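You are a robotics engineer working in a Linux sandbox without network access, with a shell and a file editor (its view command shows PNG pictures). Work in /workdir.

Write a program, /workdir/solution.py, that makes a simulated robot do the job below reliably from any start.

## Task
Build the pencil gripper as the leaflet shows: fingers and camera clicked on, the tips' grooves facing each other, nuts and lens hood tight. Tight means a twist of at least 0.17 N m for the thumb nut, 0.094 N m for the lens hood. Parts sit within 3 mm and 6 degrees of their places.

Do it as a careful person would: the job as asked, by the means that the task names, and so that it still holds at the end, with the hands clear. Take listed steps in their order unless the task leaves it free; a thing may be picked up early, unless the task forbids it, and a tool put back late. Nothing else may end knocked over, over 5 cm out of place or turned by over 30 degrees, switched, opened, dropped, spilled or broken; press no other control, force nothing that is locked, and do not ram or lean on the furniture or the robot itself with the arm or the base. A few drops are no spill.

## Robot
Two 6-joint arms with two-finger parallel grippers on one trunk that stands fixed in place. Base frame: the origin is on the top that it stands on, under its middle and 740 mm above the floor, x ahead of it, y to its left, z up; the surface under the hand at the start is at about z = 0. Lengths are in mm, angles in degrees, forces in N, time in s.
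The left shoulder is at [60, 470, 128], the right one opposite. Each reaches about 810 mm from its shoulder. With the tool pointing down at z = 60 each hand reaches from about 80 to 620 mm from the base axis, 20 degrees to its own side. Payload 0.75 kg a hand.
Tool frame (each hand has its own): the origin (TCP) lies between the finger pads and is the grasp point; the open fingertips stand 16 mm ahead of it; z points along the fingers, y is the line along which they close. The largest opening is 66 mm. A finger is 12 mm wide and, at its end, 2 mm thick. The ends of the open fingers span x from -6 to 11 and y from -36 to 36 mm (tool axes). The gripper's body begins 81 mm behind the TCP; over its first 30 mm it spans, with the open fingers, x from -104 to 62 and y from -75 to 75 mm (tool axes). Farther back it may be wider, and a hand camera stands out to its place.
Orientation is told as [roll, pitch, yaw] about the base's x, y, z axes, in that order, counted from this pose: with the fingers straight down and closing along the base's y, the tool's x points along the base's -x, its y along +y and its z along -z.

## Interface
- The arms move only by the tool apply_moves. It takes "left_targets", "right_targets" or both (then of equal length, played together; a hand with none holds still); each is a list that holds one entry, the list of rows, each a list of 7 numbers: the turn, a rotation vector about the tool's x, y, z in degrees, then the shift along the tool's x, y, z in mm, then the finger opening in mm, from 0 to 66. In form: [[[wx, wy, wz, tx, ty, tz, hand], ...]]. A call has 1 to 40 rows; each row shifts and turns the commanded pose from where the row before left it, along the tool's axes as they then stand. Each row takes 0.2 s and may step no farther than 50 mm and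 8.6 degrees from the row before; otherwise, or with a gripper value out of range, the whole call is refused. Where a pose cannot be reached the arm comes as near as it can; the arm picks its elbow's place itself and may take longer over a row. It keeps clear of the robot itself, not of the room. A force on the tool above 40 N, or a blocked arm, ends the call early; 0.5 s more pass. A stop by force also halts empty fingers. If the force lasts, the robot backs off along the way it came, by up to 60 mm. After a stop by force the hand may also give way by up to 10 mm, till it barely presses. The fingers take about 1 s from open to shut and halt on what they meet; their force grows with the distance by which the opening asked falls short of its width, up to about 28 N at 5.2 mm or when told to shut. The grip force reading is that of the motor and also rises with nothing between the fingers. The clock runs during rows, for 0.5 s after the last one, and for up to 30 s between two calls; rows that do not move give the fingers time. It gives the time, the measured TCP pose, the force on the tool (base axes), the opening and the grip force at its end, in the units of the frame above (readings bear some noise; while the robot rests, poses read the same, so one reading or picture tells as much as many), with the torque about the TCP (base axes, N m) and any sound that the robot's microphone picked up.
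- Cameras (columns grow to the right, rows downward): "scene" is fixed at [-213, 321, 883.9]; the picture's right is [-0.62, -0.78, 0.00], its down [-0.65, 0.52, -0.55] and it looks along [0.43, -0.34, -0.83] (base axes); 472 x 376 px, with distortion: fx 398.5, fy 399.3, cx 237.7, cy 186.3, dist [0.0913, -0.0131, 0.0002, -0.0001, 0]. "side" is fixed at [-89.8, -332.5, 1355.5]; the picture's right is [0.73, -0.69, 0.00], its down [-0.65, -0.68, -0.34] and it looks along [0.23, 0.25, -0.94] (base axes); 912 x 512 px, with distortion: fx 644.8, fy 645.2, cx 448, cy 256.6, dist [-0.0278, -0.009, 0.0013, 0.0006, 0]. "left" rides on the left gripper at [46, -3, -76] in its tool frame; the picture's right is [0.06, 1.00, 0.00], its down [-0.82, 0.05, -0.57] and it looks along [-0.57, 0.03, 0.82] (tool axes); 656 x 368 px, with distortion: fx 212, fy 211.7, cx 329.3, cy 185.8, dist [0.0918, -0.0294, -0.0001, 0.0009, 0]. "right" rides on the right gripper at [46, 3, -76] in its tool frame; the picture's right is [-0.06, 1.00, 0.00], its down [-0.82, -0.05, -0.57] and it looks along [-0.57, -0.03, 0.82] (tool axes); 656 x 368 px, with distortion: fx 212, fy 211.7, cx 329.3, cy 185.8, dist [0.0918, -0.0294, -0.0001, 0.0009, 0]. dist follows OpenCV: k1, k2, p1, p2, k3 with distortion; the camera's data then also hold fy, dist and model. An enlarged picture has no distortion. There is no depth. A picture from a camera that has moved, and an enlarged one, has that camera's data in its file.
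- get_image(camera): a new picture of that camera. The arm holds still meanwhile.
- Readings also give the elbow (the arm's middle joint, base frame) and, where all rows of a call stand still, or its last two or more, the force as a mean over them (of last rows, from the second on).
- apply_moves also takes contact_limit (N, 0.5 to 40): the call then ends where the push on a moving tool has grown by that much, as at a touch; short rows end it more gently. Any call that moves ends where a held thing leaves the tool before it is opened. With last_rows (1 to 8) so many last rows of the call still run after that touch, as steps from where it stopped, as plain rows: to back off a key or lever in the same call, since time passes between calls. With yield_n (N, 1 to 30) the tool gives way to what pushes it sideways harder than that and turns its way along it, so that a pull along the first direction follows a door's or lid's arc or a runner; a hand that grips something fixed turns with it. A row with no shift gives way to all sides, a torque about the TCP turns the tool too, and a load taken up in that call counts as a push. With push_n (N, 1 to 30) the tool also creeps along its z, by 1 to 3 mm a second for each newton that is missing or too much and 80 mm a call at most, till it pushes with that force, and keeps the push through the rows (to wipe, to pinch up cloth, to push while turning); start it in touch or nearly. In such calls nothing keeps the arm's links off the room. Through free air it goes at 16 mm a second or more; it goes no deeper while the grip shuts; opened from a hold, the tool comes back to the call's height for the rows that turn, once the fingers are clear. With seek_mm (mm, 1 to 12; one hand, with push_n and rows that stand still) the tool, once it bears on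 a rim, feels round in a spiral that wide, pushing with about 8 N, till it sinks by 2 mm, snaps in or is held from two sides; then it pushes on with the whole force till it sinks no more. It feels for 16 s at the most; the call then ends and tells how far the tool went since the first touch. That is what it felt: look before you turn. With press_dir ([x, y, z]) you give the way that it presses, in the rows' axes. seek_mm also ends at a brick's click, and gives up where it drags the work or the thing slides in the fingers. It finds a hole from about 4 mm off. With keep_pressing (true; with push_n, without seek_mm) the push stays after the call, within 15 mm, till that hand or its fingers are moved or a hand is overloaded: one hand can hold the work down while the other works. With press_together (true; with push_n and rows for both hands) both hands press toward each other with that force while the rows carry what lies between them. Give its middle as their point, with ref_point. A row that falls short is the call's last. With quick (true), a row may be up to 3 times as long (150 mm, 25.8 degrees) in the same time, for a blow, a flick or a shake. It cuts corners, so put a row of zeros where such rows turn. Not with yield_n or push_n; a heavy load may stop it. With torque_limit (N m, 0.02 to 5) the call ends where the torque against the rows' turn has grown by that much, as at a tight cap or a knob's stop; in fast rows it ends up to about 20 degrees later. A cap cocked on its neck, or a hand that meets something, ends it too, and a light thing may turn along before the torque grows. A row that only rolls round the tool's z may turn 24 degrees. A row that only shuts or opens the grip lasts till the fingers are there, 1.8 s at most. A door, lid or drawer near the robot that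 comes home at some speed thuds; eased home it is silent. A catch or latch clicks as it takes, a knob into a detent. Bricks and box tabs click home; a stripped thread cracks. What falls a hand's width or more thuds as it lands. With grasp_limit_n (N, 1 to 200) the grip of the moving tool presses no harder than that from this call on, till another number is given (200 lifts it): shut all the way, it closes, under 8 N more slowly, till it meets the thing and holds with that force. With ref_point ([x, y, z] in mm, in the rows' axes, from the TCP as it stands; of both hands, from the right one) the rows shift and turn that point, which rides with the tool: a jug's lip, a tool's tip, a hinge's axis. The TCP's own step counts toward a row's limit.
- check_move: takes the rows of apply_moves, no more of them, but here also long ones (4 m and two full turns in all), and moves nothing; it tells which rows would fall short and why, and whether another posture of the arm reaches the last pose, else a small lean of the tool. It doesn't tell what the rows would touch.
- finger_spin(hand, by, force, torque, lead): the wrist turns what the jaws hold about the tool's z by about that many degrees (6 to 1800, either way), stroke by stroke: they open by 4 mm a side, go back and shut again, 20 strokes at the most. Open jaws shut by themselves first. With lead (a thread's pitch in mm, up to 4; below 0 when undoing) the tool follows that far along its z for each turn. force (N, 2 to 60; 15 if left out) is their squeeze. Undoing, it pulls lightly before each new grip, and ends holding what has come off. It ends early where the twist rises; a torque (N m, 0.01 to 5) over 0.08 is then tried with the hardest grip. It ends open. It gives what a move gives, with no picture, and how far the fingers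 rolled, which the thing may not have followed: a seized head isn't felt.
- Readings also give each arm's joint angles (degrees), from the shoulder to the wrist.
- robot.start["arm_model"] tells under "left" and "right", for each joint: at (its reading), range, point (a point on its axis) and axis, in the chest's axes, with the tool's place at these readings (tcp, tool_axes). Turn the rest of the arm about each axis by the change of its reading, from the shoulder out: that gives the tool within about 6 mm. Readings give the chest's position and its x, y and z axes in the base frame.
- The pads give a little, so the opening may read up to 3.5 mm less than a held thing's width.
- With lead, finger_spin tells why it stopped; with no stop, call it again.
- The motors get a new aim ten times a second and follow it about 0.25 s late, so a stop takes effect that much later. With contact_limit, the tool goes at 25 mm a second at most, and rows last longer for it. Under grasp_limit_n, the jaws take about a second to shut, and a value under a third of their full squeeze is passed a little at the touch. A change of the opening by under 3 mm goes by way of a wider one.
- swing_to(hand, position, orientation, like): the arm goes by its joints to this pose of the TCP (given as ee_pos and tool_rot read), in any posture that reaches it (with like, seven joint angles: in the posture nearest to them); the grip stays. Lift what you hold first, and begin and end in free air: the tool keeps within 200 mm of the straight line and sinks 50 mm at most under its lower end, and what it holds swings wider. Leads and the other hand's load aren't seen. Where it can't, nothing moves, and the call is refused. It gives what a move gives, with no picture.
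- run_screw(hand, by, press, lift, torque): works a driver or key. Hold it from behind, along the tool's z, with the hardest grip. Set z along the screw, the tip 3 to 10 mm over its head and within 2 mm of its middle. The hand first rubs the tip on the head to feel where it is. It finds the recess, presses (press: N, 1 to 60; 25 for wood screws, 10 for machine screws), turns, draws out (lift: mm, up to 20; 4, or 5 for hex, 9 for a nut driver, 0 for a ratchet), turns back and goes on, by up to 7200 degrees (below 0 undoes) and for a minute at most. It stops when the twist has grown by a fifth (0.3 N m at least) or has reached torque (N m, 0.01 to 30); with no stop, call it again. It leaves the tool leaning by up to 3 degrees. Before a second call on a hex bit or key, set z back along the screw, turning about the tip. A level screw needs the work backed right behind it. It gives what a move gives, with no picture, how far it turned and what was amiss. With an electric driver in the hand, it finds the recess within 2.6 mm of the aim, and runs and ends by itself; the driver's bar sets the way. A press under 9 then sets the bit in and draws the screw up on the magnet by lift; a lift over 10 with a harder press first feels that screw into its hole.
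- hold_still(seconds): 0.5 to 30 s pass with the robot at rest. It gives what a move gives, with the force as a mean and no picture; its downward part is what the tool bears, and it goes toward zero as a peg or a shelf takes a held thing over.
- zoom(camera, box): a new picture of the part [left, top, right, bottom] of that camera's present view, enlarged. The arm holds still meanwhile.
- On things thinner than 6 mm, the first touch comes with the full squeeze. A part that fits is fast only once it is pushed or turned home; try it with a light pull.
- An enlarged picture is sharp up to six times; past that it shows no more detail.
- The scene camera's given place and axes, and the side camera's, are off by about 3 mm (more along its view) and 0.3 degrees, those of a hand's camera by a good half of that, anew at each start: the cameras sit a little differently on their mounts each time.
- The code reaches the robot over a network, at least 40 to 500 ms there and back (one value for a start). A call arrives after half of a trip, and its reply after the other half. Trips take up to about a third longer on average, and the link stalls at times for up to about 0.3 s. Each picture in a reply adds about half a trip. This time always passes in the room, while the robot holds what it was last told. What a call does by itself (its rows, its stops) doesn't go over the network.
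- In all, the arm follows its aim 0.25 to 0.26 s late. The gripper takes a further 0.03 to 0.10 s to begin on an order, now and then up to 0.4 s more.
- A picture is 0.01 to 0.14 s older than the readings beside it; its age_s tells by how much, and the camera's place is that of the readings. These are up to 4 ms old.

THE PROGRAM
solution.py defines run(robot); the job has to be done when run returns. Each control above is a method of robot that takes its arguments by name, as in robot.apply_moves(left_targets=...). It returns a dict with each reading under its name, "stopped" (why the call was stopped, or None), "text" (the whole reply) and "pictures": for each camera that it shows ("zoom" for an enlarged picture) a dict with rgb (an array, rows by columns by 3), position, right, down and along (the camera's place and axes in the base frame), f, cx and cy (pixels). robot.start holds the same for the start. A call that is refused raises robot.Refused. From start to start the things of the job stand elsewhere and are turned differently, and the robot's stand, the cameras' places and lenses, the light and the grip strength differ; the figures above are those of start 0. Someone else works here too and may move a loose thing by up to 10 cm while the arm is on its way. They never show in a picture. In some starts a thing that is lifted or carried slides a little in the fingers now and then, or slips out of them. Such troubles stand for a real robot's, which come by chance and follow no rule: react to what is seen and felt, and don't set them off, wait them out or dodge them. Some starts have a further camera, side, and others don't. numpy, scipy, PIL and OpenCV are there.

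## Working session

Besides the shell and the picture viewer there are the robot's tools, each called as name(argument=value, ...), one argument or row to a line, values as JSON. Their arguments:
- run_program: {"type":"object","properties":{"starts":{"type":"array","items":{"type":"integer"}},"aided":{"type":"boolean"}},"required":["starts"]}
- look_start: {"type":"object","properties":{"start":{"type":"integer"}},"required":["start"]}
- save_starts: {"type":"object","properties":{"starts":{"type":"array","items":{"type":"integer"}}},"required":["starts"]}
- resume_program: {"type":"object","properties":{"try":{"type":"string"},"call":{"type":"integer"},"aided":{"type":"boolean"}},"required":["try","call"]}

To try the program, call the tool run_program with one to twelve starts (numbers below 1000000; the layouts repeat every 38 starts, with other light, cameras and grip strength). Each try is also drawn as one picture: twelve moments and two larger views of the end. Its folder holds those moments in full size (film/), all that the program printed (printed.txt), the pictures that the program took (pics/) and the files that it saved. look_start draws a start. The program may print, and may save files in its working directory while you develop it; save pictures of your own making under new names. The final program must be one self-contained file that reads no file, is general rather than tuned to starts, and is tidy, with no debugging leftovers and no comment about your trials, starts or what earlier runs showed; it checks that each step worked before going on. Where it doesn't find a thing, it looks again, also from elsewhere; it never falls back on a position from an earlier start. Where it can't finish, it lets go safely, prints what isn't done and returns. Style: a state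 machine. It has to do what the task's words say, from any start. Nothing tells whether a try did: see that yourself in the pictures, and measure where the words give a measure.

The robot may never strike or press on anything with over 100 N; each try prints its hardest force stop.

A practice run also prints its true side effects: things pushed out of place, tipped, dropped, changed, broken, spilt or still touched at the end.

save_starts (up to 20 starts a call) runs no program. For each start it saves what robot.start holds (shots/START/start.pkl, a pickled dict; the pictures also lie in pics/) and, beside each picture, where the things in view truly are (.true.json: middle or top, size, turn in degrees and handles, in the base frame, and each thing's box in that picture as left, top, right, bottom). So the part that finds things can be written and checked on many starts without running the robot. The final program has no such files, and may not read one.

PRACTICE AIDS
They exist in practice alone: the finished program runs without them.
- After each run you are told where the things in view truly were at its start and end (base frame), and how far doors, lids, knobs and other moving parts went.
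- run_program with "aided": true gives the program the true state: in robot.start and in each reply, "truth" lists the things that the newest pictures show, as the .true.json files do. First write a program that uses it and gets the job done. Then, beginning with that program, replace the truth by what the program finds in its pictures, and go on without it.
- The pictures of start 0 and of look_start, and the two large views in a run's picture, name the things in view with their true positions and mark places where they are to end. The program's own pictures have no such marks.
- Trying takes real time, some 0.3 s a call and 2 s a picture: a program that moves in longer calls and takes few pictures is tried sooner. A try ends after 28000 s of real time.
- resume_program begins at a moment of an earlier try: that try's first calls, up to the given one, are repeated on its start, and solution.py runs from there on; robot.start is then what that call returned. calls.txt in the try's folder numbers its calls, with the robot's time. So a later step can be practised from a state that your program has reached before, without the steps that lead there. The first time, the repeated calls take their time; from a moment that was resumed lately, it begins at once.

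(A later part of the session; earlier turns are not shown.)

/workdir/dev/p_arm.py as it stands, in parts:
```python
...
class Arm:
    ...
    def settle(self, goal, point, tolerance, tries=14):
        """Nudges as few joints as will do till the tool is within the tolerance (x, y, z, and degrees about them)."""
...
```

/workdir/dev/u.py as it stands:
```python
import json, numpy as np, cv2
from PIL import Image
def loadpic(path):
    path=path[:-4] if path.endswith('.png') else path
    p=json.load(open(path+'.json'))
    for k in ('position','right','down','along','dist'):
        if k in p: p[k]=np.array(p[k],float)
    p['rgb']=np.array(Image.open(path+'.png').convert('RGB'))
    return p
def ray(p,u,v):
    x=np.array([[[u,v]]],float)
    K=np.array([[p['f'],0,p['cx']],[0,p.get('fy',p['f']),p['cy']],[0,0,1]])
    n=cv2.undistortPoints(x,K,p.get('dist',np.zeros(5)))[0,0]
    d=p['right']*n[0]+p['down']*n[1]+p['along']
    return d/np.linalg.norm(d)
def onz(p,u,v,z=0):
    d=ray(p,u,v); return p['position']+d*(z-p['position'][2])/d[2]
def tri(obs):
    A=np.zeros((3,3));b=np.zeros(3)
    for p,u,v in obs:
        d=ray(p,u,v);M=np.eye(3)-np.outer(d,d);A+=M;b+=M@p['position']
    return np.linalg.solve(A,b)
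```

run_program(
  starts=[0],
)

```text
start 0: the program ran to its end; ended at 159 s after 99 calls; force stops 6, the hardest at 50 N; side effects: none; picture: runs/015_start0/film.png
truly, at the start (base frame, mm): gripper motor middle [488.0, 218.0, 28.0], turned -159.0 degrees; driver board middle [349.0, 167.0, 18.0], turned -83.0 degrees; light ring middle [151.0, 64.0, 4.0], turned 135.0 degrees; motor shell middle [91.0, 262.0, 12.0], turned -96.0 degrees; jaw guide middle [217.0, 238.0, 8.0], turned -84.0 degrees; pinion middle [288.0, 73.0, 5.0], turned 64.0 degrees; slotted cover middle [320.0, 274.0, 15.0], turned -117.0 degrees; ball bearing middle [177.0, -109.0, 5.0], turned -13.0 degrees; toothed jaw middle [255.0, -281.0, 17.0], turned 113.0 degrees; grooved tip middle [129.0, -355.0, 15.0], turned 74.0 degrees; toothed jaw middle [247.0, -176.0, 17.0], turned -59.0 degrees; grooved tip middle [193.0, -179.0, 15.0], turned -21.0 degrees; camera post middle [168.0, -257.0, 25.0], turned 127.0 degrees; thumb nut middle [371.0, 85.0, 12.0], turned 35.0 degrees; gripper finger middle [232.0, -352.0, 26.0], turned -75.0 degrees; thumb nut middle [329.0, -391.0, 12.0], turned -73.0 degrees
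truly, at the end (base frame, mm): gripper motor middle [488.0, 218.0, 28.0], turned -159.0 degrees; driver board middle [349.0, 167.0, 18.0], turned -83.0 degrees; light ring middle [151.0, 64.0, 4.0], turned 135.0 degrees; motor shell middle [91.0, 262.0, 12.0], turned -96.0 degrees; jaw guide middle [217.0, 238.0, 8.0], turned -84.0 degrees; pinion middle [288.0, 73.0, 5.0], turned 64.0 degrees; slotted cover middle [320.0, 274.0, 15.0], turned -117.0 degrees; ball bearing middle [177.0, -109.0, 5.0], turned -13.0 degrees; toothed jaw middle [255.0, -281.0, 17.0], turned 113.0 degrees; grooved tip middle [129.0, -355.0, 15.0], turned 74.0 degrees; toothed jaw middle [247.0, -176.0, 17.0], turned -59.0 degrees; grooved tip middle [193.0, -179.0, 15.0], turned -21.0 degrees; camera post middle [168.0, -257.0, 25.0], turned 127.0 degrees; thumb nut middle [371.0, 85.0, 12.0], turned 35.0 degrees; gripper finger middle [232.0, -352.0, 26.0], turned -75.0 degrees; thumb nut middle [329.0, -391.0, 12.0], turned -73.0 degrees
```

```bash
cd /workdir/runs/015_start0 && cut -c1-260 trace.txt
```

```text
[1]   fit side base q 0.82 n 863 f 3068 moved [ -1.28   3.14 -10.16  -0.09  -0.05  -0.04] 0.1s
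[2] fingers True
[2]   calib left [0. 0. 0. 0. 0. 0.] [0. 0. 0. 0. 0. 0.] [-1.89  0.5   2.79 -0.03 -0.07 -0.18] [0. 0. 0. 0. 0. 0.]
[3]      swing l 0 [289.4  30.  246.8] lag [-0.03 -0.94 -0.96  0.19  0.43  0.01] F [-3.1, 6.1, -4.5] Mz 0.01 w 66.0 g 0.0 
[4] fingers True
[4]   calib right [0. 0. 0. 0. 0. 0.] [0. 0. 0. 0. 0. 0.] [ 1.22  1.28 -0.3  -0.   -0.05  0.03] [0. 0. 0. 0. 0. 0.]
[5]      swing r 0 [ 298.9 -190.3  252.5] lag [ 0.03 -0.88 -0.27 -0.04  0.01  0.01] F [-0.4, -0.2, -1.1] Mz 0.0 w 66.0 g 0.1 
[6]      apply l 16 [247.6 301.9 252. ] lag [ 0.28 -1.18 -0.08 -0.3   0.06  0.46] F [5.1, -5.4, 2.8] Mz -0.01 w 66.0 g 0.1 
[7]      apply r 8 [263.4 -53.9 213.7] lag [-0.04 -0.44 -0.88  0.1   0.27 -0.15] F [-5.0, -11.7, -5.3] Mz 0.0 w 66.0 g 0.1 
[8]   fit right base q 0.83 n 727 f 478 moved [-1.31  4.73 -1.01  0.2  -0.67  6.06] 0.2s
[8]   calib right [-0.07 -0.27  0.18  0.54 -0.35  5.98] [-0.62 -0.69 -0.41  0.03 -0.02 -0.01] [ 1.21  1.27 -0.3  -0.   -0.05  0.03] [ 0.01 -0.01  0.   -0.   -0.    0.  ]
[9]      apply r 22 [272.5 -44.4 154.9] lag [-0.03 -0.54  0.15  0.06 -0.26 -0.24] F [1.3, 2.7, 4.4] Mz 0.01 w 66.0 g 0.0 
[10]   fit right base q 0.84 n 716 f 434 moved [-0.61 -0.05  0.41  0.06  0.04 -0.03] 0.0s
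[10]   calib right [-0.16 -0.24  0.3   0.59 -0.5   5.85] [-0.71 -0.72  0.12  0.01 -0.05 -0.01] [ 1.18  1.3  -0.35  0.02 -0.02  0.05] [ 0.05  0.    0.02 -0.    0.01 -0.  ]
[11]      apply r 40 [270.  -57.2 156.6] lag [-0.17 -2.34  0.14  0.04 -0.12  0.25] F [3.8, 9.6, 0.9] Mz 0.0 w 66.0 g 0.1 
[12]   fit right base q 0.85 n 695 f 437 moved [ 0.13 -0.24 -0.33  0.04 -0.12  0.05] 0.0s
[12]   calib right [-0.15 -0.22  0.21  0.65 -0.48  5.89] [-0.62 -0.85  0.01 -0.   -0.07 -0.01] [ 1.2   1.33 -0.34  0.04 -0.02  0.05] [-0.01  0.06 -0.03 -0.    0.01  0.  ]
[13]      apply r 21 [318.4 -50.4 145.5] lag [-0.09 -0.63 -0.48  0.1   0.08 -0.06] F [-11.1, -12.7, -3.9] Mz -0.1 w 66.0 g 0.1 
[14]   fit right base q 0.87 n 912 f 505 moved [ 0.04 -0.07  0.33  0.01 -0.02  0.01] 0.0s
[14]   calib right [-0.15 -0.19  0.2   0.65 -0.51  5.89] [-0.63 -0.87  0.15 -0.   -0.05 -0.01] [ 1.2   1.33 -0.33  0.03 -0.02  0.05] [-0.04  0.03  0.01 -0.   -0.    0.  ]
[15]      apply r 12 [ 249.8 -302.3  251.7] lag [ 0.15 -1.42  0.07 -0.23  0.18  0.24] F [4.6, 5.0, 3.2] Mz -0.02 w 66.0 g 0.1 
[15] no reach
[16]      apply l 24 [271.7 -42.7 155.3] lag [ 0.18 -0.08 -1.34  0.    0.69  0.42] F [-6.6, 14.1, -3.7] Mz 0.01 w 66.0 g 0.1 
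[17]   fit left base q 0.83 n 675 f 443 moved [ 9.37  4.14 -1.2   2.3  -0.76  1.96] 0.5s
[17]   calib left [-0.93 -0.14  0.13  1.72  1.63 -2.47] [ 0.45  0.24  0.33 -0.05  0.08  0.08] [-1.9   0.5   2.79 -0.03 -0.06 -0.17] [-0. -0. -0. -0. -0.  0.]
[17] no reach
[17] no reach
[18]      apply l 22 [249.7 303.  252.2] lag [ 0.14 -1.32  0.07 -0.08  0.08  0.24] F [4.4, -4.8, 3.0] Mz 0.02 w 66.0 g 0.0 
[18] [[  0.     1.    -0.   269.56]
 [ -1.     0.    -0.   -50.52]
 [ -0.     0.     1.    -0.  ]
 [  0.     0.     0.     1.  ]]
[19]      apply r 20 [ 299.3 -148.8  142.3] lag [ 0.16 -0.15 -0.88 -0.08  0.09  0.2 ] F [-4.6, -7.9, -2.5] Mz 0.03 w 66.0 g 0.1 
[20]      apply r 5 [ 300.2 -150.5  118.1] lag [ 0.02 -0.07  0.   -0.2  -0.17 -0.12] F [2.0, 2.1, 3.7] Mz -0.02 w 66.0 g 0.0 
[21]      apply r 2 [ 298.8 -149.5  119.3] lag [-0.03 -2.02 -0.28  0.01  0.01  0.18] F [4.0, 3.9, -2.0] Mz -0.03 w 66.0 g 0.0 
[22]      apply r 2 [ 298.8 -149.4  119.5] lag [-0.31 -2.04 -0.27 -0.02  0.   -0.01] F [3.2, 5.7, -0.6] Mz -0.06 w 66.0 g 0.2 
[23]      apply r 2 [ 299.4 -150.   119.7] lag [-0.28 -2.03 -0.29  0.   -0.02  0.09] F [1.7, 1.3, -2.4] Mz -0.03 w 66.0 g 0.1 
[24]      apply r 2 [ 300.7 -149.4  120.1] lag [-0.2  -0.88 -0.29  0.03 -0.01  0.08] F [-1.1, 0.1, 0.1] Mz -0.02 w 66.0 g 0.1 
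[25]      apply r 2 [ 299.6 -150.9  119.9] lag [ 0.13 -0.99 -0.25 -0.01  0.03  0.38] F [-0.9, -2.6, -0.3] Mz 0.0 w 66.0 g 0.1 
[26]      apply r 2 [ 299.7 -150.7  120.1] lag [ 0.14 -0.94 -0.25 -0.02 -0.43  0.43] F [-1.8, -2.4, -0.8] Mz 0.02 w 66.0 g 0.1 
[27]      apply r 2 [ 299.8 -150.5  120.2] lag [-0.06 -0.98 -0.21 -0.   -0.49  0.13] F [-1.1, -2.5, -0.9] Mz -0.01 w 66.0 g 0.1 
[28]      apply r 2 [ 300.  -150.4  120.4] lag [-0.05 -0.96 -0.23  0.02 -0.48 -0.15] F [-1.7, -3.1, -0.8] Mz -0.04 w 66.0 g 0.1 
[28] settled True 8 [-0.06  0.39 -0.37  0.07  0.09 -0.11]
[29]      apply r 2 [ 300.3 -150.3  113. ] lag [-0.02 -0.37 -0.24  0.   -0.02  0.03] F [-2.9, -4.1, -0.5] Mz -0.01 w 66.0 g 0.0 
[29]    shoulder [-0.05  0.75  6.97  0.84 -0.49 -0.08]
[30]      apply r 6 [ 303.4 -154.4  145.1] lag [-0.09 -2.22 -0.38  0.02 -0.03 -0.05] F [-1.7, -1.4, -5.2] Mz -0.04 w 66.0 g 0.1 
[31]      apply r 6 [ 303.9 -155.2  117.9] lag [ 0.15 -0.43  0.24 -0.11 -0.41  0.13] F [-0.5, -1.0, 2.7] Mz -0.01 w 66.0 g 0.1 
[32]      apply r 2 [ 302.5 -155.5  119.2] lag [ 0.12 -2.11 -0.29  0.    0.01  0.11] F [3.6, 4.8, -1.7] Mz 0.0 w 66.0 g 0.0 
[33]      apply r 2 [ 303.6 -154.2  121. ] lag [-0.05 -1.88 -0.3  -0.01 -0.11  0.28] F [3.0, 5.5, -0.8] Mz 0.0 w 66.0 g 0.0 
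[34]      apply r 2 [ 303.7 -154.2  120. ] lag [-0.04 -0.08 -0.25 -0.01  0.39  0.03] F [-1.0, -0.8, 1.5] Mz -0.02 w 66.0 g 0.0 
[35]      apply r 2 [ 302.9 -154.9  119.5] lag [-0.07 -1.05 -0.34 -0.01  0.33  0.02] F [0.3, 1.2, 0.2] Mz 0.01 w 66.0 g 0.0 
[35] settled True 4 [ 0.03 -0.04  0.48  0.15  0.09 -0.02]
[36]      apply r 2 [ 303.4 -154.5  114.9] lag [-0.03 -0.14 -0.27  0.02  0.18  0.03] F [-0.1, 0.3, 2.5] Mz -0.01 w 66.0 g 0.0 
[36]    shoulder [-0.34 -0.18  5.11  0.53 -0.18 -0.01]
[37]      apply r 6 [ 306.1 -159.3  144.2] lag [-0.17 -2.28 -0.46  0.08  0.09 -0.33] F [-0.1, -1.4, -4.8] Mz 0.0 w 66.0 g 0.1 
[38]      apply r 5 [ 307.6 -159.4  118.4] lag [ 0.16 -0.52  0.43 -0.11 -0.28 -0.03] F [1.3, 0.5, 2.8] Mz -0.05 w 66.0 g 0.1 
[39]      apply r 2 [ 306.6 -159.6  118.2] lag [ 0.16 -2.2  -0.36  0.01  0.53  0.51] F [3.6, 5.0, -2.7] Mz 0.02 w 66.0 g 0.1 
[40]      apply r 2 [ 306.3 -160.2  119.1] lag [ 0.2  -2.18 -0.29  0.01  0.35  0.11] F [2.3, 2.4, -2.5] Mz 0.0 w 66.0 g 0.0 
[41]      apply r 2 [ 305.5 -159.9  120.5] lag [ 0.11 -2.05 -0.26 -0.01 -0.06 -0.45] F [3.5, 2.6, -1.8] Mz 0.01 w 66.0 g 0.0 
[42]      apply r 2 [ 306.5 -158.8  118.7] lag [-0.26 -0.3  -0.25  0.    0.   -0.04] F [-2.7, -2.2, 0.7] Mz -0.01 w 66.0 g 0.1 
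[43]      apply r 2 [ 306.1 -160.7  119.1] lag [-0.16 -2.23 -0.27 -0.    0.19  0.5 ] F [1.0, 2.6, -3.1] Mz 0.01 w 66.0 g 0.0 
[44]      apply r 2 [ 306.7 -159.7  120.6] lag [ 0.22 -2.05 -0.28 -0.01 -0.04  0.38] F [3.8, 3.8, -1.8] Mz 0.01 w 66.0 g 0.1 
[45]      apply r 2 [ 305.7 -159.6  119.4] lag [ 0.1  -0.25 -0.29  0.01  0.32 -0.  ] F [-0.1, -2.1, 0.5] Mz -0.02 w 66.0 g 0.1 
[45] settled True 7 [ 0.36 -0.23  0.61  0.34 -0.04 -0.01]
[46]      apply r 2 [ 305.6 -159.5  116.2] lag [-0.05 -0.08 -0.25  0.02  0.08  0.1 ] F [-0.6, -0.5, 1.6] Mz -0.01 w 66.0 g 0.0 
[46]    shoulder [ 0.53 -0.11  3.85  0.72 -0.31 -0.06]
[47]      apply r 6 [ 308.4 -165.   146.2] lag [-0.17 -2.09 -0.49  0.08 -0.11 -0.12] F [0.0, 0.1, -5.3] Mz 0.01 w 66.0 g 0.0 
[48]      apply r 6 [ 310.4 -165.1  119.9] lag [ 0.22 -0.38  0.43 -0.11 -0.32  0.33] F [1.4, 1.2, 3.9] Mz 0.01 w 66.0 g 0.1 
[49]      apply r 2 [ 309.4 -165.1  119.6] lag [ 0.21 -1.13 -0.33  0.01  0.39  0.42] F [0.9, -0.5, -0.8] Mz 0.0 w 66.0 g 0.0 
[50]      apply r 2 [ 308.7 -164.6  119.9] lag [ 0.12 -1.13 -0.22 -0.01 -0.01 -0.02] F [-0.1, -2.2, -1.9] Mz 0.02 w 66.0 g 0.0 
[50] settled True 2 [ 0.33 -0.16  0.14  0.37 -0.06 -0.02]
[51]      apply r 2 [ 308.7 -164.8  114.5] lag [-0.02 -0.34 -0.27  0.01  0.08  0.09] F [-2.4, -3.5, 0.1] Mz 0.03 w 66.0 g 0.1 
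[51]    shoulder [ 0.59  0.34  5.48  0.98 -0.55 -0.01]
[52]      apply r 6 [ 310.8 -170.   146.5] lag [-0.14 -1.96 -0.6  -0.11  0.    0.1 ] F [-0.6, -0.7, -5.2] Mz 0.01 w 66.0 g 0.1 
[53]      apply r 6 [ 312.6 -170.1  120.2] lag [ 0.19 -0.35  0.36 -0.22 -0.37  0.39] F [1.7, 1.6, 4.4] Mz 0.01 w 66.0 g 0.1 
[54]      apply r 2 [ 311.7 -170.   119.9] lag [ 0.12 -1.18 -0.3   0.   -0.01  0.09] F [0.8, 1.2, -0.2] Mz -0.03 w 66.0 g 0.0 
[55]      apply r 2 [ 311.7 -169.9  120. ] lag [-0.04 -1.15 -0.27  0.01 -0.22  0.18] F [-0.5, -0.7, -0.2] Mz 0.04 w 66.0 g 0.1 
[55] settled True 2 [ 0.33  0.06 -0.03  0.25 -0.1   0.19]
[56]      apply r 2 [ 311.9 -169.9  117.3] lag [-0.02 -0.04 -0.24 -0.01  0.09  0.06] F [-0.3, -1.0, 1.0] Mz -0.02 w 66.0 g 0.0 
[56]    shoulder [ 0.33  0.16  2.69  0.54 -0.35  0.2 ]
[57]      apply r 6 [ 314.1 -174.9  146.2] lag [-0.07 -2.13 -0.44 -0.2  -0.17 -0.18] F [-1.3, -0.2, -5.3] Mz -0.03 w 66.0 g 0.1 
[58]      apply r 6 [ 315.2 -174.7  119.3] lag [ 0.14 -0.49  0.46 -0.32 -0.5   0.15] F [1.7, 1.8, 3.2] Mz -0.06 w 66.0 g 0.1 
[58] settled True 0 [-0.05 -0.2   0.74  0.26 -0.25 -0.09]
[59]      apply r 2 [ 315.1 -174.5  114.8] lag [-0.05 -0.18 -0.31  0.    0.19  0.05] F [-1.6, -2.7, 1.7] Mz -0.01 w 66.0 g 0.0 
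[59]    shoulder [ 0.18 -0.1   5.19  0.68 -0.62 -0.1 ]
[60]      apply r 6 [ 317.3 -180.6  146.1] lag [-0.13 -1.94 -0.7  -0.16  0.09 -0.03] F [-0.9, 0.2, -4.8] Mz -0.02 w 66.0 g 0.1 
[61]      apply r 6 [ 317.3 -180.5  119.9] lag [-0.03 -0.03 -0.05 -0.01 -0.11  0.08] F [1.2, 1.6, 4.5] Mz -0.02 w 66.0 g 0.1 
[62]      apply r 2 [ 317.2 -180.5  119.8] lag [-0.04 -1.15 -0.28  0.   -0.39  0.05] F [-0.8, -1.0, -0.3] Mz 0.0 w 66.0 g 0.0 
[63]      apply r 2 [ 318.4 -179.3  119.7] lag [-0.02 -1.15 -0.28 -0.    0.01  0.06] F [2.3, 3.3, 1.8] Mz -0.01 w 66.0 g 0.1 
[64]      apply r 2 [ 317.9 -179.9  119.6] lag [-0.02 -1.13 -0.3  -0.01  0.39  0.06] F [2.1, 2.7, -0.9] Mz 0.0 w 66.0 g 0.2 
[64] settled True 3 [-0.07 -0.05  0.38  0.02  0.33 -0.01]
[65]      apply r 2 [ 317.5 -180.3  115.8] lag [-0.04 -0.14 -0.27  0.   -0.03  0.05] F [-0.7, -1.8, 1.2] Mz 0.01 w 66.0 g 0.0 
[65]    shoulder [ 0.54  0.61  4.24  0.54 -0.12 -0.02]
[66]      apply r 6 [ 320.3 -185.   144.9] lag [-0.11 -2.24 -0.53 -0.04 -0.03 -0.26] F [-1.4, 0.0, -5.1] Mz 0.02 w 66.0 g 0.1 
[67]      apply r 6 [ 321.4 -186.   118.8] lag [ 0.25 -0.22 -0.02 -0.23 -0.04  0.06] F [1.6, 0.5, 4.3] Mz -0.02 w 66.0 g 0.2 
[68]      apply r 2 [ 321.4 -185.3  120.4] lag [ 0.25 -2.01 -0.31 -0.04 -0.05  0.22] F [3.4, 3.3, -2.6] Mz 0.02 w 66.0 g 0.0 
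[69]      apply r 2 [ 321.1 -184.2  120.5] lag [ 0.14 -0.07 -0.24 -0.05  0.23 -0.13] F [1.1, 0.0, 3.0] Mz -0.03 w 66.0 g 0.0 
[70]      apply r 2 [ 320.5 -186.1  118.4] lag [-0.15 -0.34 -0.3   0.01  0.09  0.16] F [-3.3, -2.7, 0.5] Mz 0.02 w 66.0 g 0.1 
[71]      apply r 2 [ 321.1 -184.8  120. ] lag [ 0.18 -2.06 -0.27 -0.06 -0.05  0.42] F [3.9, 4.2, -1.0] Mz 0.04 w 66.0 g 0.0 
[71] settled True 4 [-0.14 -0.29  0.   -0.24  0.13 -0.1 ]
[72]      apply r 2 [ 321.1 -185.2  116.5] lag [ 0.01 -0.03 -0.39  0.04  0.19  0.08] F [1.0, -1.0, 2.5] Mz 0.04 w 66.0 g 0.0 
[72]    shoulder [ 0.    0.29  3.47  0.1  -0.14 -0.09]
[72] [[-0.19 -2.07 -0.7  -0.3  -0.1  -0.18]
 [ 0.17 -0.14  0.15  0.3   0.26  0.33]]
[73]      apply r 19 [ 329.6 -221.   101.5] lag [-0.08 -1.65 -0.1  -0.08 -0.03  0.3 ] F [6.2, 6.3, 0.0] Mz 0.04 w 0.0 g 22.3 
[74]      apply r 9 [ 329.5 -219.6   39.9] lag [ 0.13 -0.26  0.3  -0.42 -0.34  0.13] F [1.6, 1.2, 3.3] Mz -0.01 w 0.0 g 22.2 
[75]      apply r 4 [ 328.5 -220.6   24. ] lag [-0.05 -0.05  0.   -0.09 -0.21  0.04] F [2.3, 1.3, 4.0] Mz -0.04 w 0.0 g 22.1 
[75] z 24 [ 328.49 -220.63   23.97] [2.2, 1.29, 3.41]
[76]      apply r 4 [ 329.  -220.2   19.8] lag [-0.04 -0.17  0.15 -0.1  -0.24  0.05] F [1.5, 0.8, 3.1] Mz -0.03 w 0.0 g 21.6 
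[76] z 20 [ 328.99 -220.23   19.82] [2.21, 1.12, 3.36]
[77]      apply r 4 [ 328.8 -220.3   17.6] lag [-0.05 -0.16  0.08 -0.1  -0.16  0.04] F [2.1, 1.6, 3.2] Mz -0.02 w 0.0 g 21.9 
[77] z 18 [ 328.8  -220.28   17.6 ] [1.9, 1.24, 3.32]
[78]      apply r 4 [ 328.9 -220.3   16.6] lag [-0.06 -0.    0.09 -0.07 -0.25  0.06] F [1.2, 1.2, 10.4] Mz -0.07 w 0.0 g 22.1 
[78] z 16 [ 328.88 -220.27   16.63] [1.37, 1.31, 9.38]
[79]      apply r 4 [ 328.9 -220.2   16.6] lag [-0.05  0.24  0.2  -0.09 -0.58  0.07] F [-0.7, 0.6, 16.4] Mz -0.01 w 0.0 g 22.0 
[79] z 14 [ 328.89 -220.24   16.65] [-0.33, -0.07, 15.3]
[80]      apply r 4 [ 328.9 -220.3   16.6] lag [-0.05  0.52  0.24 -0.08 -0.83  0.07] F [-1.4, -0.6, 20.5] Mz -0.04 w 0.0 g 21.9 
[80] z 12 [ 328.89 -220.26   16.61] [-1.22, -0.83, 19.84]
[81]      apply r 4 [ 328.9 -220.3   16.6] lag [-0.05  1.09  0.32 -0.08 -1.34  0.07] F [-4.2, -3.4, 26.9] Mz 0.0 w 0.0 g 22.0 
[81] z 8 [ 328.9  -220.25   16.63] [-4.01, -3.61, 27.17]
[82]      apply r 4 [ 328.8 -219.2   16.7] lag [-0.07  1.73  0.31 -0.32 -1.53  0.24] F [-0.6, 1.0, 0.1] Mz -0.03 w 0.0 g 0.1  stops so far: 1, the hardest at 44 N stopped in row 3 (right hand): the force on the tool passed its limit at 44 N (the readings are f
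[82] z 4 [ 328.82 -219.24   16.71] [-7.48, -6.47, 36.6]
[83]      apply r 4 [ 329.1 -219.5   16.7] lag [-0.11  2.24  0.49 -0.09 -2.22  0.05] F [-1.8, -0.8, 4.7] Mz 0.0 w 0.3 g 0.7  stops so far: 2, the hardest at 49 N stopped in row 3 (right hand): the force on the tool passed its limit at 49 N (the readings are fr
[83] z 0 [ 329.06 -219.55   16.71] [-9.22, -7.45, 31.69]
[84]      apply r 4 [ 329.2 -219.    16.7] lag [-0.03  3.08  0.42 -0.41 -2.47 -1.83] F [-1.1, 0.4, -0.3] Mz -0.03 w 2.1 g 0.1  stops so far: 3, the hardest at 49 N stopped in row 3 (right hand): the force on the tool passed its limit at 48 N (the readings are 
[84] z -5 [ 329.17 -218.96   16.75] [-10.79, -8.03, 39.48]
[85]      apply r 4 [ 328.6 -219.1   16.7] lag [-0.12  3.73  0.61 -0.32 -3.46  0.86] F [-0.9, 0.2, 1.2] Mz -0.04 w 0.0 g 0.1  stops so far: 4, the hardest at 50 N stopped in row 3 (right hand): the force on the tool passed its limit at 50 N (the readings are f
[85] z -10 [ 328.57 -219.06   16.7 ] [-13.26, -11.82, 39.46]
[86]      apply r 4 [ 328.6 -218.    16.7] lag [-0.08  4.43  0.75 -0.7  -3.99  1.05] F [-0.8, 0.8, 3.1] Mz 0.02 w 2.1 g 0.1  stops so far: 5, the hardest at 50 N stopped in row 3 (right hand): the force on the tool passed its limit at 49 N (the readings are fr
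[86] z -15 [ 328.64 -217.96   16.7 ] [-14.14, -9.06, 45.19]
[87]      apply r 4 [ 328.8 -217.5   16.8] lag [-0.06  5.14  0.87 -0.8  -4.64  0.44] F [-1.3, 1.2, 0.1] Mz -0.03 w 0.0 g 0.0  stops so far: 6, the hardest at 50 N stopped in row 3 (right hand): the force on the tool passed its limit at 49 N (the readings are f
[87] z -20 [ 328.85 -217.54   16.78] [-16.74, -13.9, 47.56]
[88]      apply r 3 [ 330.7 -221.7   38.7] lag [-0.09 -2.38 -0.52  0.08 -0.13  0.27] F [-1.3, -0.4, -5.4] Mz -0.05 w 0.0 g 0.1  stops so far: 6, the hardest at 50 N
[89]      apply r 2 [ 328.9 -221.9   23.4] lag [ 0.28 -0.34  0.07  0.27 -0.43  0.27] F [0.9, -0.7, 2.8] Mz -0.01 w 0.0 g 0.2  stops so far: 6, the hardest at 50 N
[90]      apply r 2 [ 327.9 -222.1   16.8] lag [ 0.02  3.38  1.26 -0.01 -5.46  0.35] F [-2.2, -2.3, -0.7] Mz 0.0 w 0.0 g 0.1 {'contact_limit': 6} stops so far: 6, the hardest at 50 N stopped in row 1 (right hand): the force on the tool changed by as much as wa
[91]      apply r 3 [ 326.4 -223.4   16.9] lag [-0.02 -1.11 -0.27 -0.   -0.49  0.08] F [-1.1, -1.3, -0.9] Mz -0.02 w 0.0 g 0.1  stops so far: 6, the hardest at 50 N
[92]      apply r 3 [ 327.3 -221.3   38.7] lag [-0.14 -2.33 -0.6  -0.01 -0.64 -0.03] F [0.2, -1.5, -5.1] Mz -0.01 w 0.0 g 0.1  stops so far: 6, the hardest at 50 N
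[93]      swing r 0 [ 327.  -220.8   38.9] lag [-0.16 -2.31 -0.59 -0.15 -0.63 -0.01] F [3.6, 3.8, 0.0] Mz 0.01 w 0.0 g 0.1  stops so far: 6, the hardest at 50 N
[94]      apply r 2 [ 329.8 -220.3   25.3] lag [-0.27 -0.13  0.21 -0.09 -0.33 -0.14] F [2.1, 2.2, 4.5] Mz -0.03 w 0.0 g 0.1  stops so far: 6, the hardest at 50 N
[95]      apply r 8 [ 329.8 -220.4   16.8] lag [-0.28 -0.96 -0.54 -0.02  1.55 -0.13] F [-2.3, -0.3, 3.9] Mz -0.01 w 0.0 g 0.0 {'push_n': 10} stops so far: 6, the hardest at 50 N
[96]      apply r 3 [ 329.8 -220.4   16.8] lag [-0.28 -0.96 -0.54 -0.02  1.55 -0.13] F [-2.1, -0.2, 4.6] Mz 0.0 w 0.0 g 0.1  stops so far: 6, the hardest at 50 N
[97]      apply r 3 [ 328.7 -220.6   31.8] lag [-0.14 -2.82 -1.49  0.01  1.68  0.08] F [-1.2, -0.7, -5.2] Mz 0.07 w 0.0 g 0.0  stops so far: 6, the hardest at 50 N
[98]      swing r 0 [ 328.6 -220.3   32. ] lag [-0.11 -2.81 -1.46 -0.13  1.67  0.28] F [2.8, 4.4, -0.2] Mz -0.02 w 0.0 g 0.0  stops so far: 6, the hardest at 50 N
[99]      apply r 10 [ 328.8 -221.3  201.5] lag [ 0.14 -1.61 -0.98 -0.2   0.23 -0.1 ] F [-0.3, -0.3, -5.5] Mz 0.0 w 0.0 g 0.0  stops so far: 6, the hardest at 50 N
```

```bash
cd /workdir
cat dev/top.py; cat dev/vis.py; cat dev/fake.py; cat dev/m.py
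```

```text
from u import *
from lib0 import project
import sys
def top(s,cam='side',sc=0.5):
    p=loadpic(f'../shots/{s}/pics/000_{cam}')
    xs=np.arange(760,-100,-1/sc);ys=np.arange(700,-700,-1/sc)
    X=np.stack([*np.meshgrid(xs,ys,indexing='ij'),np.zeros((len(xs),len(ys)))],-1)
    uv=project(p,X).astype(np.float32)
    im=cv2.remap(p['rgb'],uv[...,0],uv[...,1],cv2.INTER_CUBIC)
    im=(255*(im/255.)**.7).astype(np.uint8)
    for y in (470,-470): cv2.circle(im,(int((700-y)*sc),int((760-60)*sc)),int(560*sc),(0,255,255),1)
    cv2.putText(im,str(s),(5,25),0,.8,(255,255,0),2)
    return im
ss=list(map(int,sys.argv[1:]))
ims=[top(s,sc=0.45) for s in ss]
Image.fromarray(np.vstack([np.hstack(ims[i:i+3]) for i in range(0,len(ims),3)])).save('/tmp/v.png')
from p_geom import *
from u import loadpic
from PIL import Image
def pic(f):
    return Picture(loadpic(f))
def overlay(p,items,scale=1,gamma=.7):
    im=(255*(p.rgb/255.)**gamma).astype(np.uint8)
    im=cv2.resize(im,None,fx=scale,fy=scale,interpolation=cv2.INTER_CUBIC)
    for k,(shape,T,*scr) in enumerate(items):
        pts,al,w,_=outline(shape,T,p,scr[0] if scr else None,4./scale)
        for u,v in (p.project(carry(T,pts))+.5)*scale-.5:
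            im[max(0,int(round(v))):int(round(v))+1,max(0,int(round(u))):int(round(u))+1]=[(0,255,255),(255,255,0),(255,0,255)][k%3]
    return im
def sheet(ims,n,f='/tmp/v.png'):
    h=max(i.shape[0] for i in ims);w=max(i.shape[1] for i in ims)
    ims=[np.pad(i,((0,h-i.shape[0]),(0,w-i.shape[1]),(0,0))) for i in ims]
    while len(ims)%n: ims.append(ims[0]*0)
    Image.fromarray(np.vstack([np.hstack(ims[i:i+n]) for i in range(0,len(ims),n)])).save(f)
def label(im,t):
    im=np.ascontiguousarray(im);cv2.putText(im,str(t),(5,18),0,.55,(255,255,0),1,cv2.LINE_AA);return im
# crude stand-in robot, to catch slips of the pen before a real try
import sys,pickle,os,runpy;sys.path.insert(0,'/workdir/dev')
from p_arm import *
class Fake:
    class Refused(Exception): pass
    def __init__(s):
        s.start=pickle.load(open('/workdir/shots/0/start.pkl','rb'));s.r={k:v for k,v in s.start.items() if k!='pictures'};s.r['stopped']=None;s.r['text']=''
        s.T={a:at(60,-470*g,128.2)@linkage(g,np.delete(s.r[a+'_joint angles'],2))[0] for a,g in(('left',-1),('right',1))}
    def out(s):
        for a,g in(('left',-1),('right',1)):
            q=solve_joints(g,inv(at(60,-470*g,128.2))@s.T[a]);q=q-JOINT_LAG.mean(0);T=at(60,-470*g,128.2)@linkage(g,q)[0]
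            s.r[a+'_joint angles']=np.insert(q,2,0);s.r[a+'_ee_pos']=T[:3,3];s.r[a+'_tool_rot']=Rotation.from_matrix((T@DOWN)[:3,:3]).as_euler('xyz',degrees=True);s.r[a+'_mean force']=[0,0,0]
        return dict(s.r)
    def apply_moves(s,**k):
        for a in s.T:
            for row in k.get(a+'_targets',[[]])[0]:
                assert norm(np.array(row[:3]))<8.6 and norm(np.array(row[3:6]))<50
                s.T[a]=twisted(s.T[a],np.r_[row[3:6],np.array(row[:3])*DEG]);s.r[a+'_gripper_width']=row[6]
        return s.out()
    def swing_to(s,**k): return s.out()
    finger_spin=hold_still=swing_to
    def pic(s,c):
        p=dict(s.start['pictures'][c])
        if c in s.T:
            T0=pose(s.start[c+'_ee_pos'],Rotation.from_euler('xyz',s.start[c+'_tool_rot'],degrees=True).as_matrix())@DOWN;D=(s.T[c]@inv(T0))[:3,:3]
            for k in('right','down','along'): p[k]=D@p[k]
        return p
    def get_image(s,camera): return {'pictures':{camera:s.pic(camera)}}
    def zoom(s,camera,box): return {'pictures':{'zoom':s.pic(camera)}}
os.chdir('/tmp/fake');runpy.run_path('/workdir/solution.py')['run'](Fake());print('ran')
# m.py RUN COLS SCALE idx... : montage of a run's pictures by order index
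from vis import *
import glob,sys
F=sorted(glob.glob(glob.glob(f'../runs/{sys.argv[1]}*')[0]+'/pics/*.png'),key=lambda f:int(f.split('/')[-1].split('_')[0]))
ims=[];sc=float(sys.argv[3])
for a in sys.argv[4:]:
  for i in (range(*map(int,a.split(':'))) if ':' in a else [int(a)]):
    im=np.array(Image.open(F[i]).convert('RGB'));im=(255*(im/255.)**.55).astype(np.uint8)
    ims.append(label(cv2.resize(im,None,fx=sc,fy=sc,interpolation=cv2.INTER_AREA),f'{i} '+F[i].split('/')[-1][:-4]))
sheet(ims,int(sys.argv[2]))
```

View /workdir/start0/pics/000_side.png

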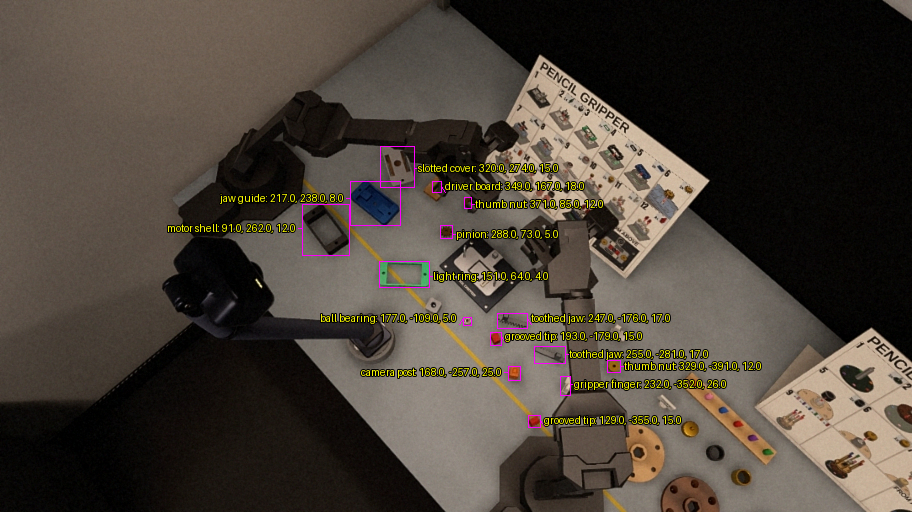

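```bash
cd /workdir/dev && python top.py 1 2 3 4 5 6
```

```text
(no output)
```

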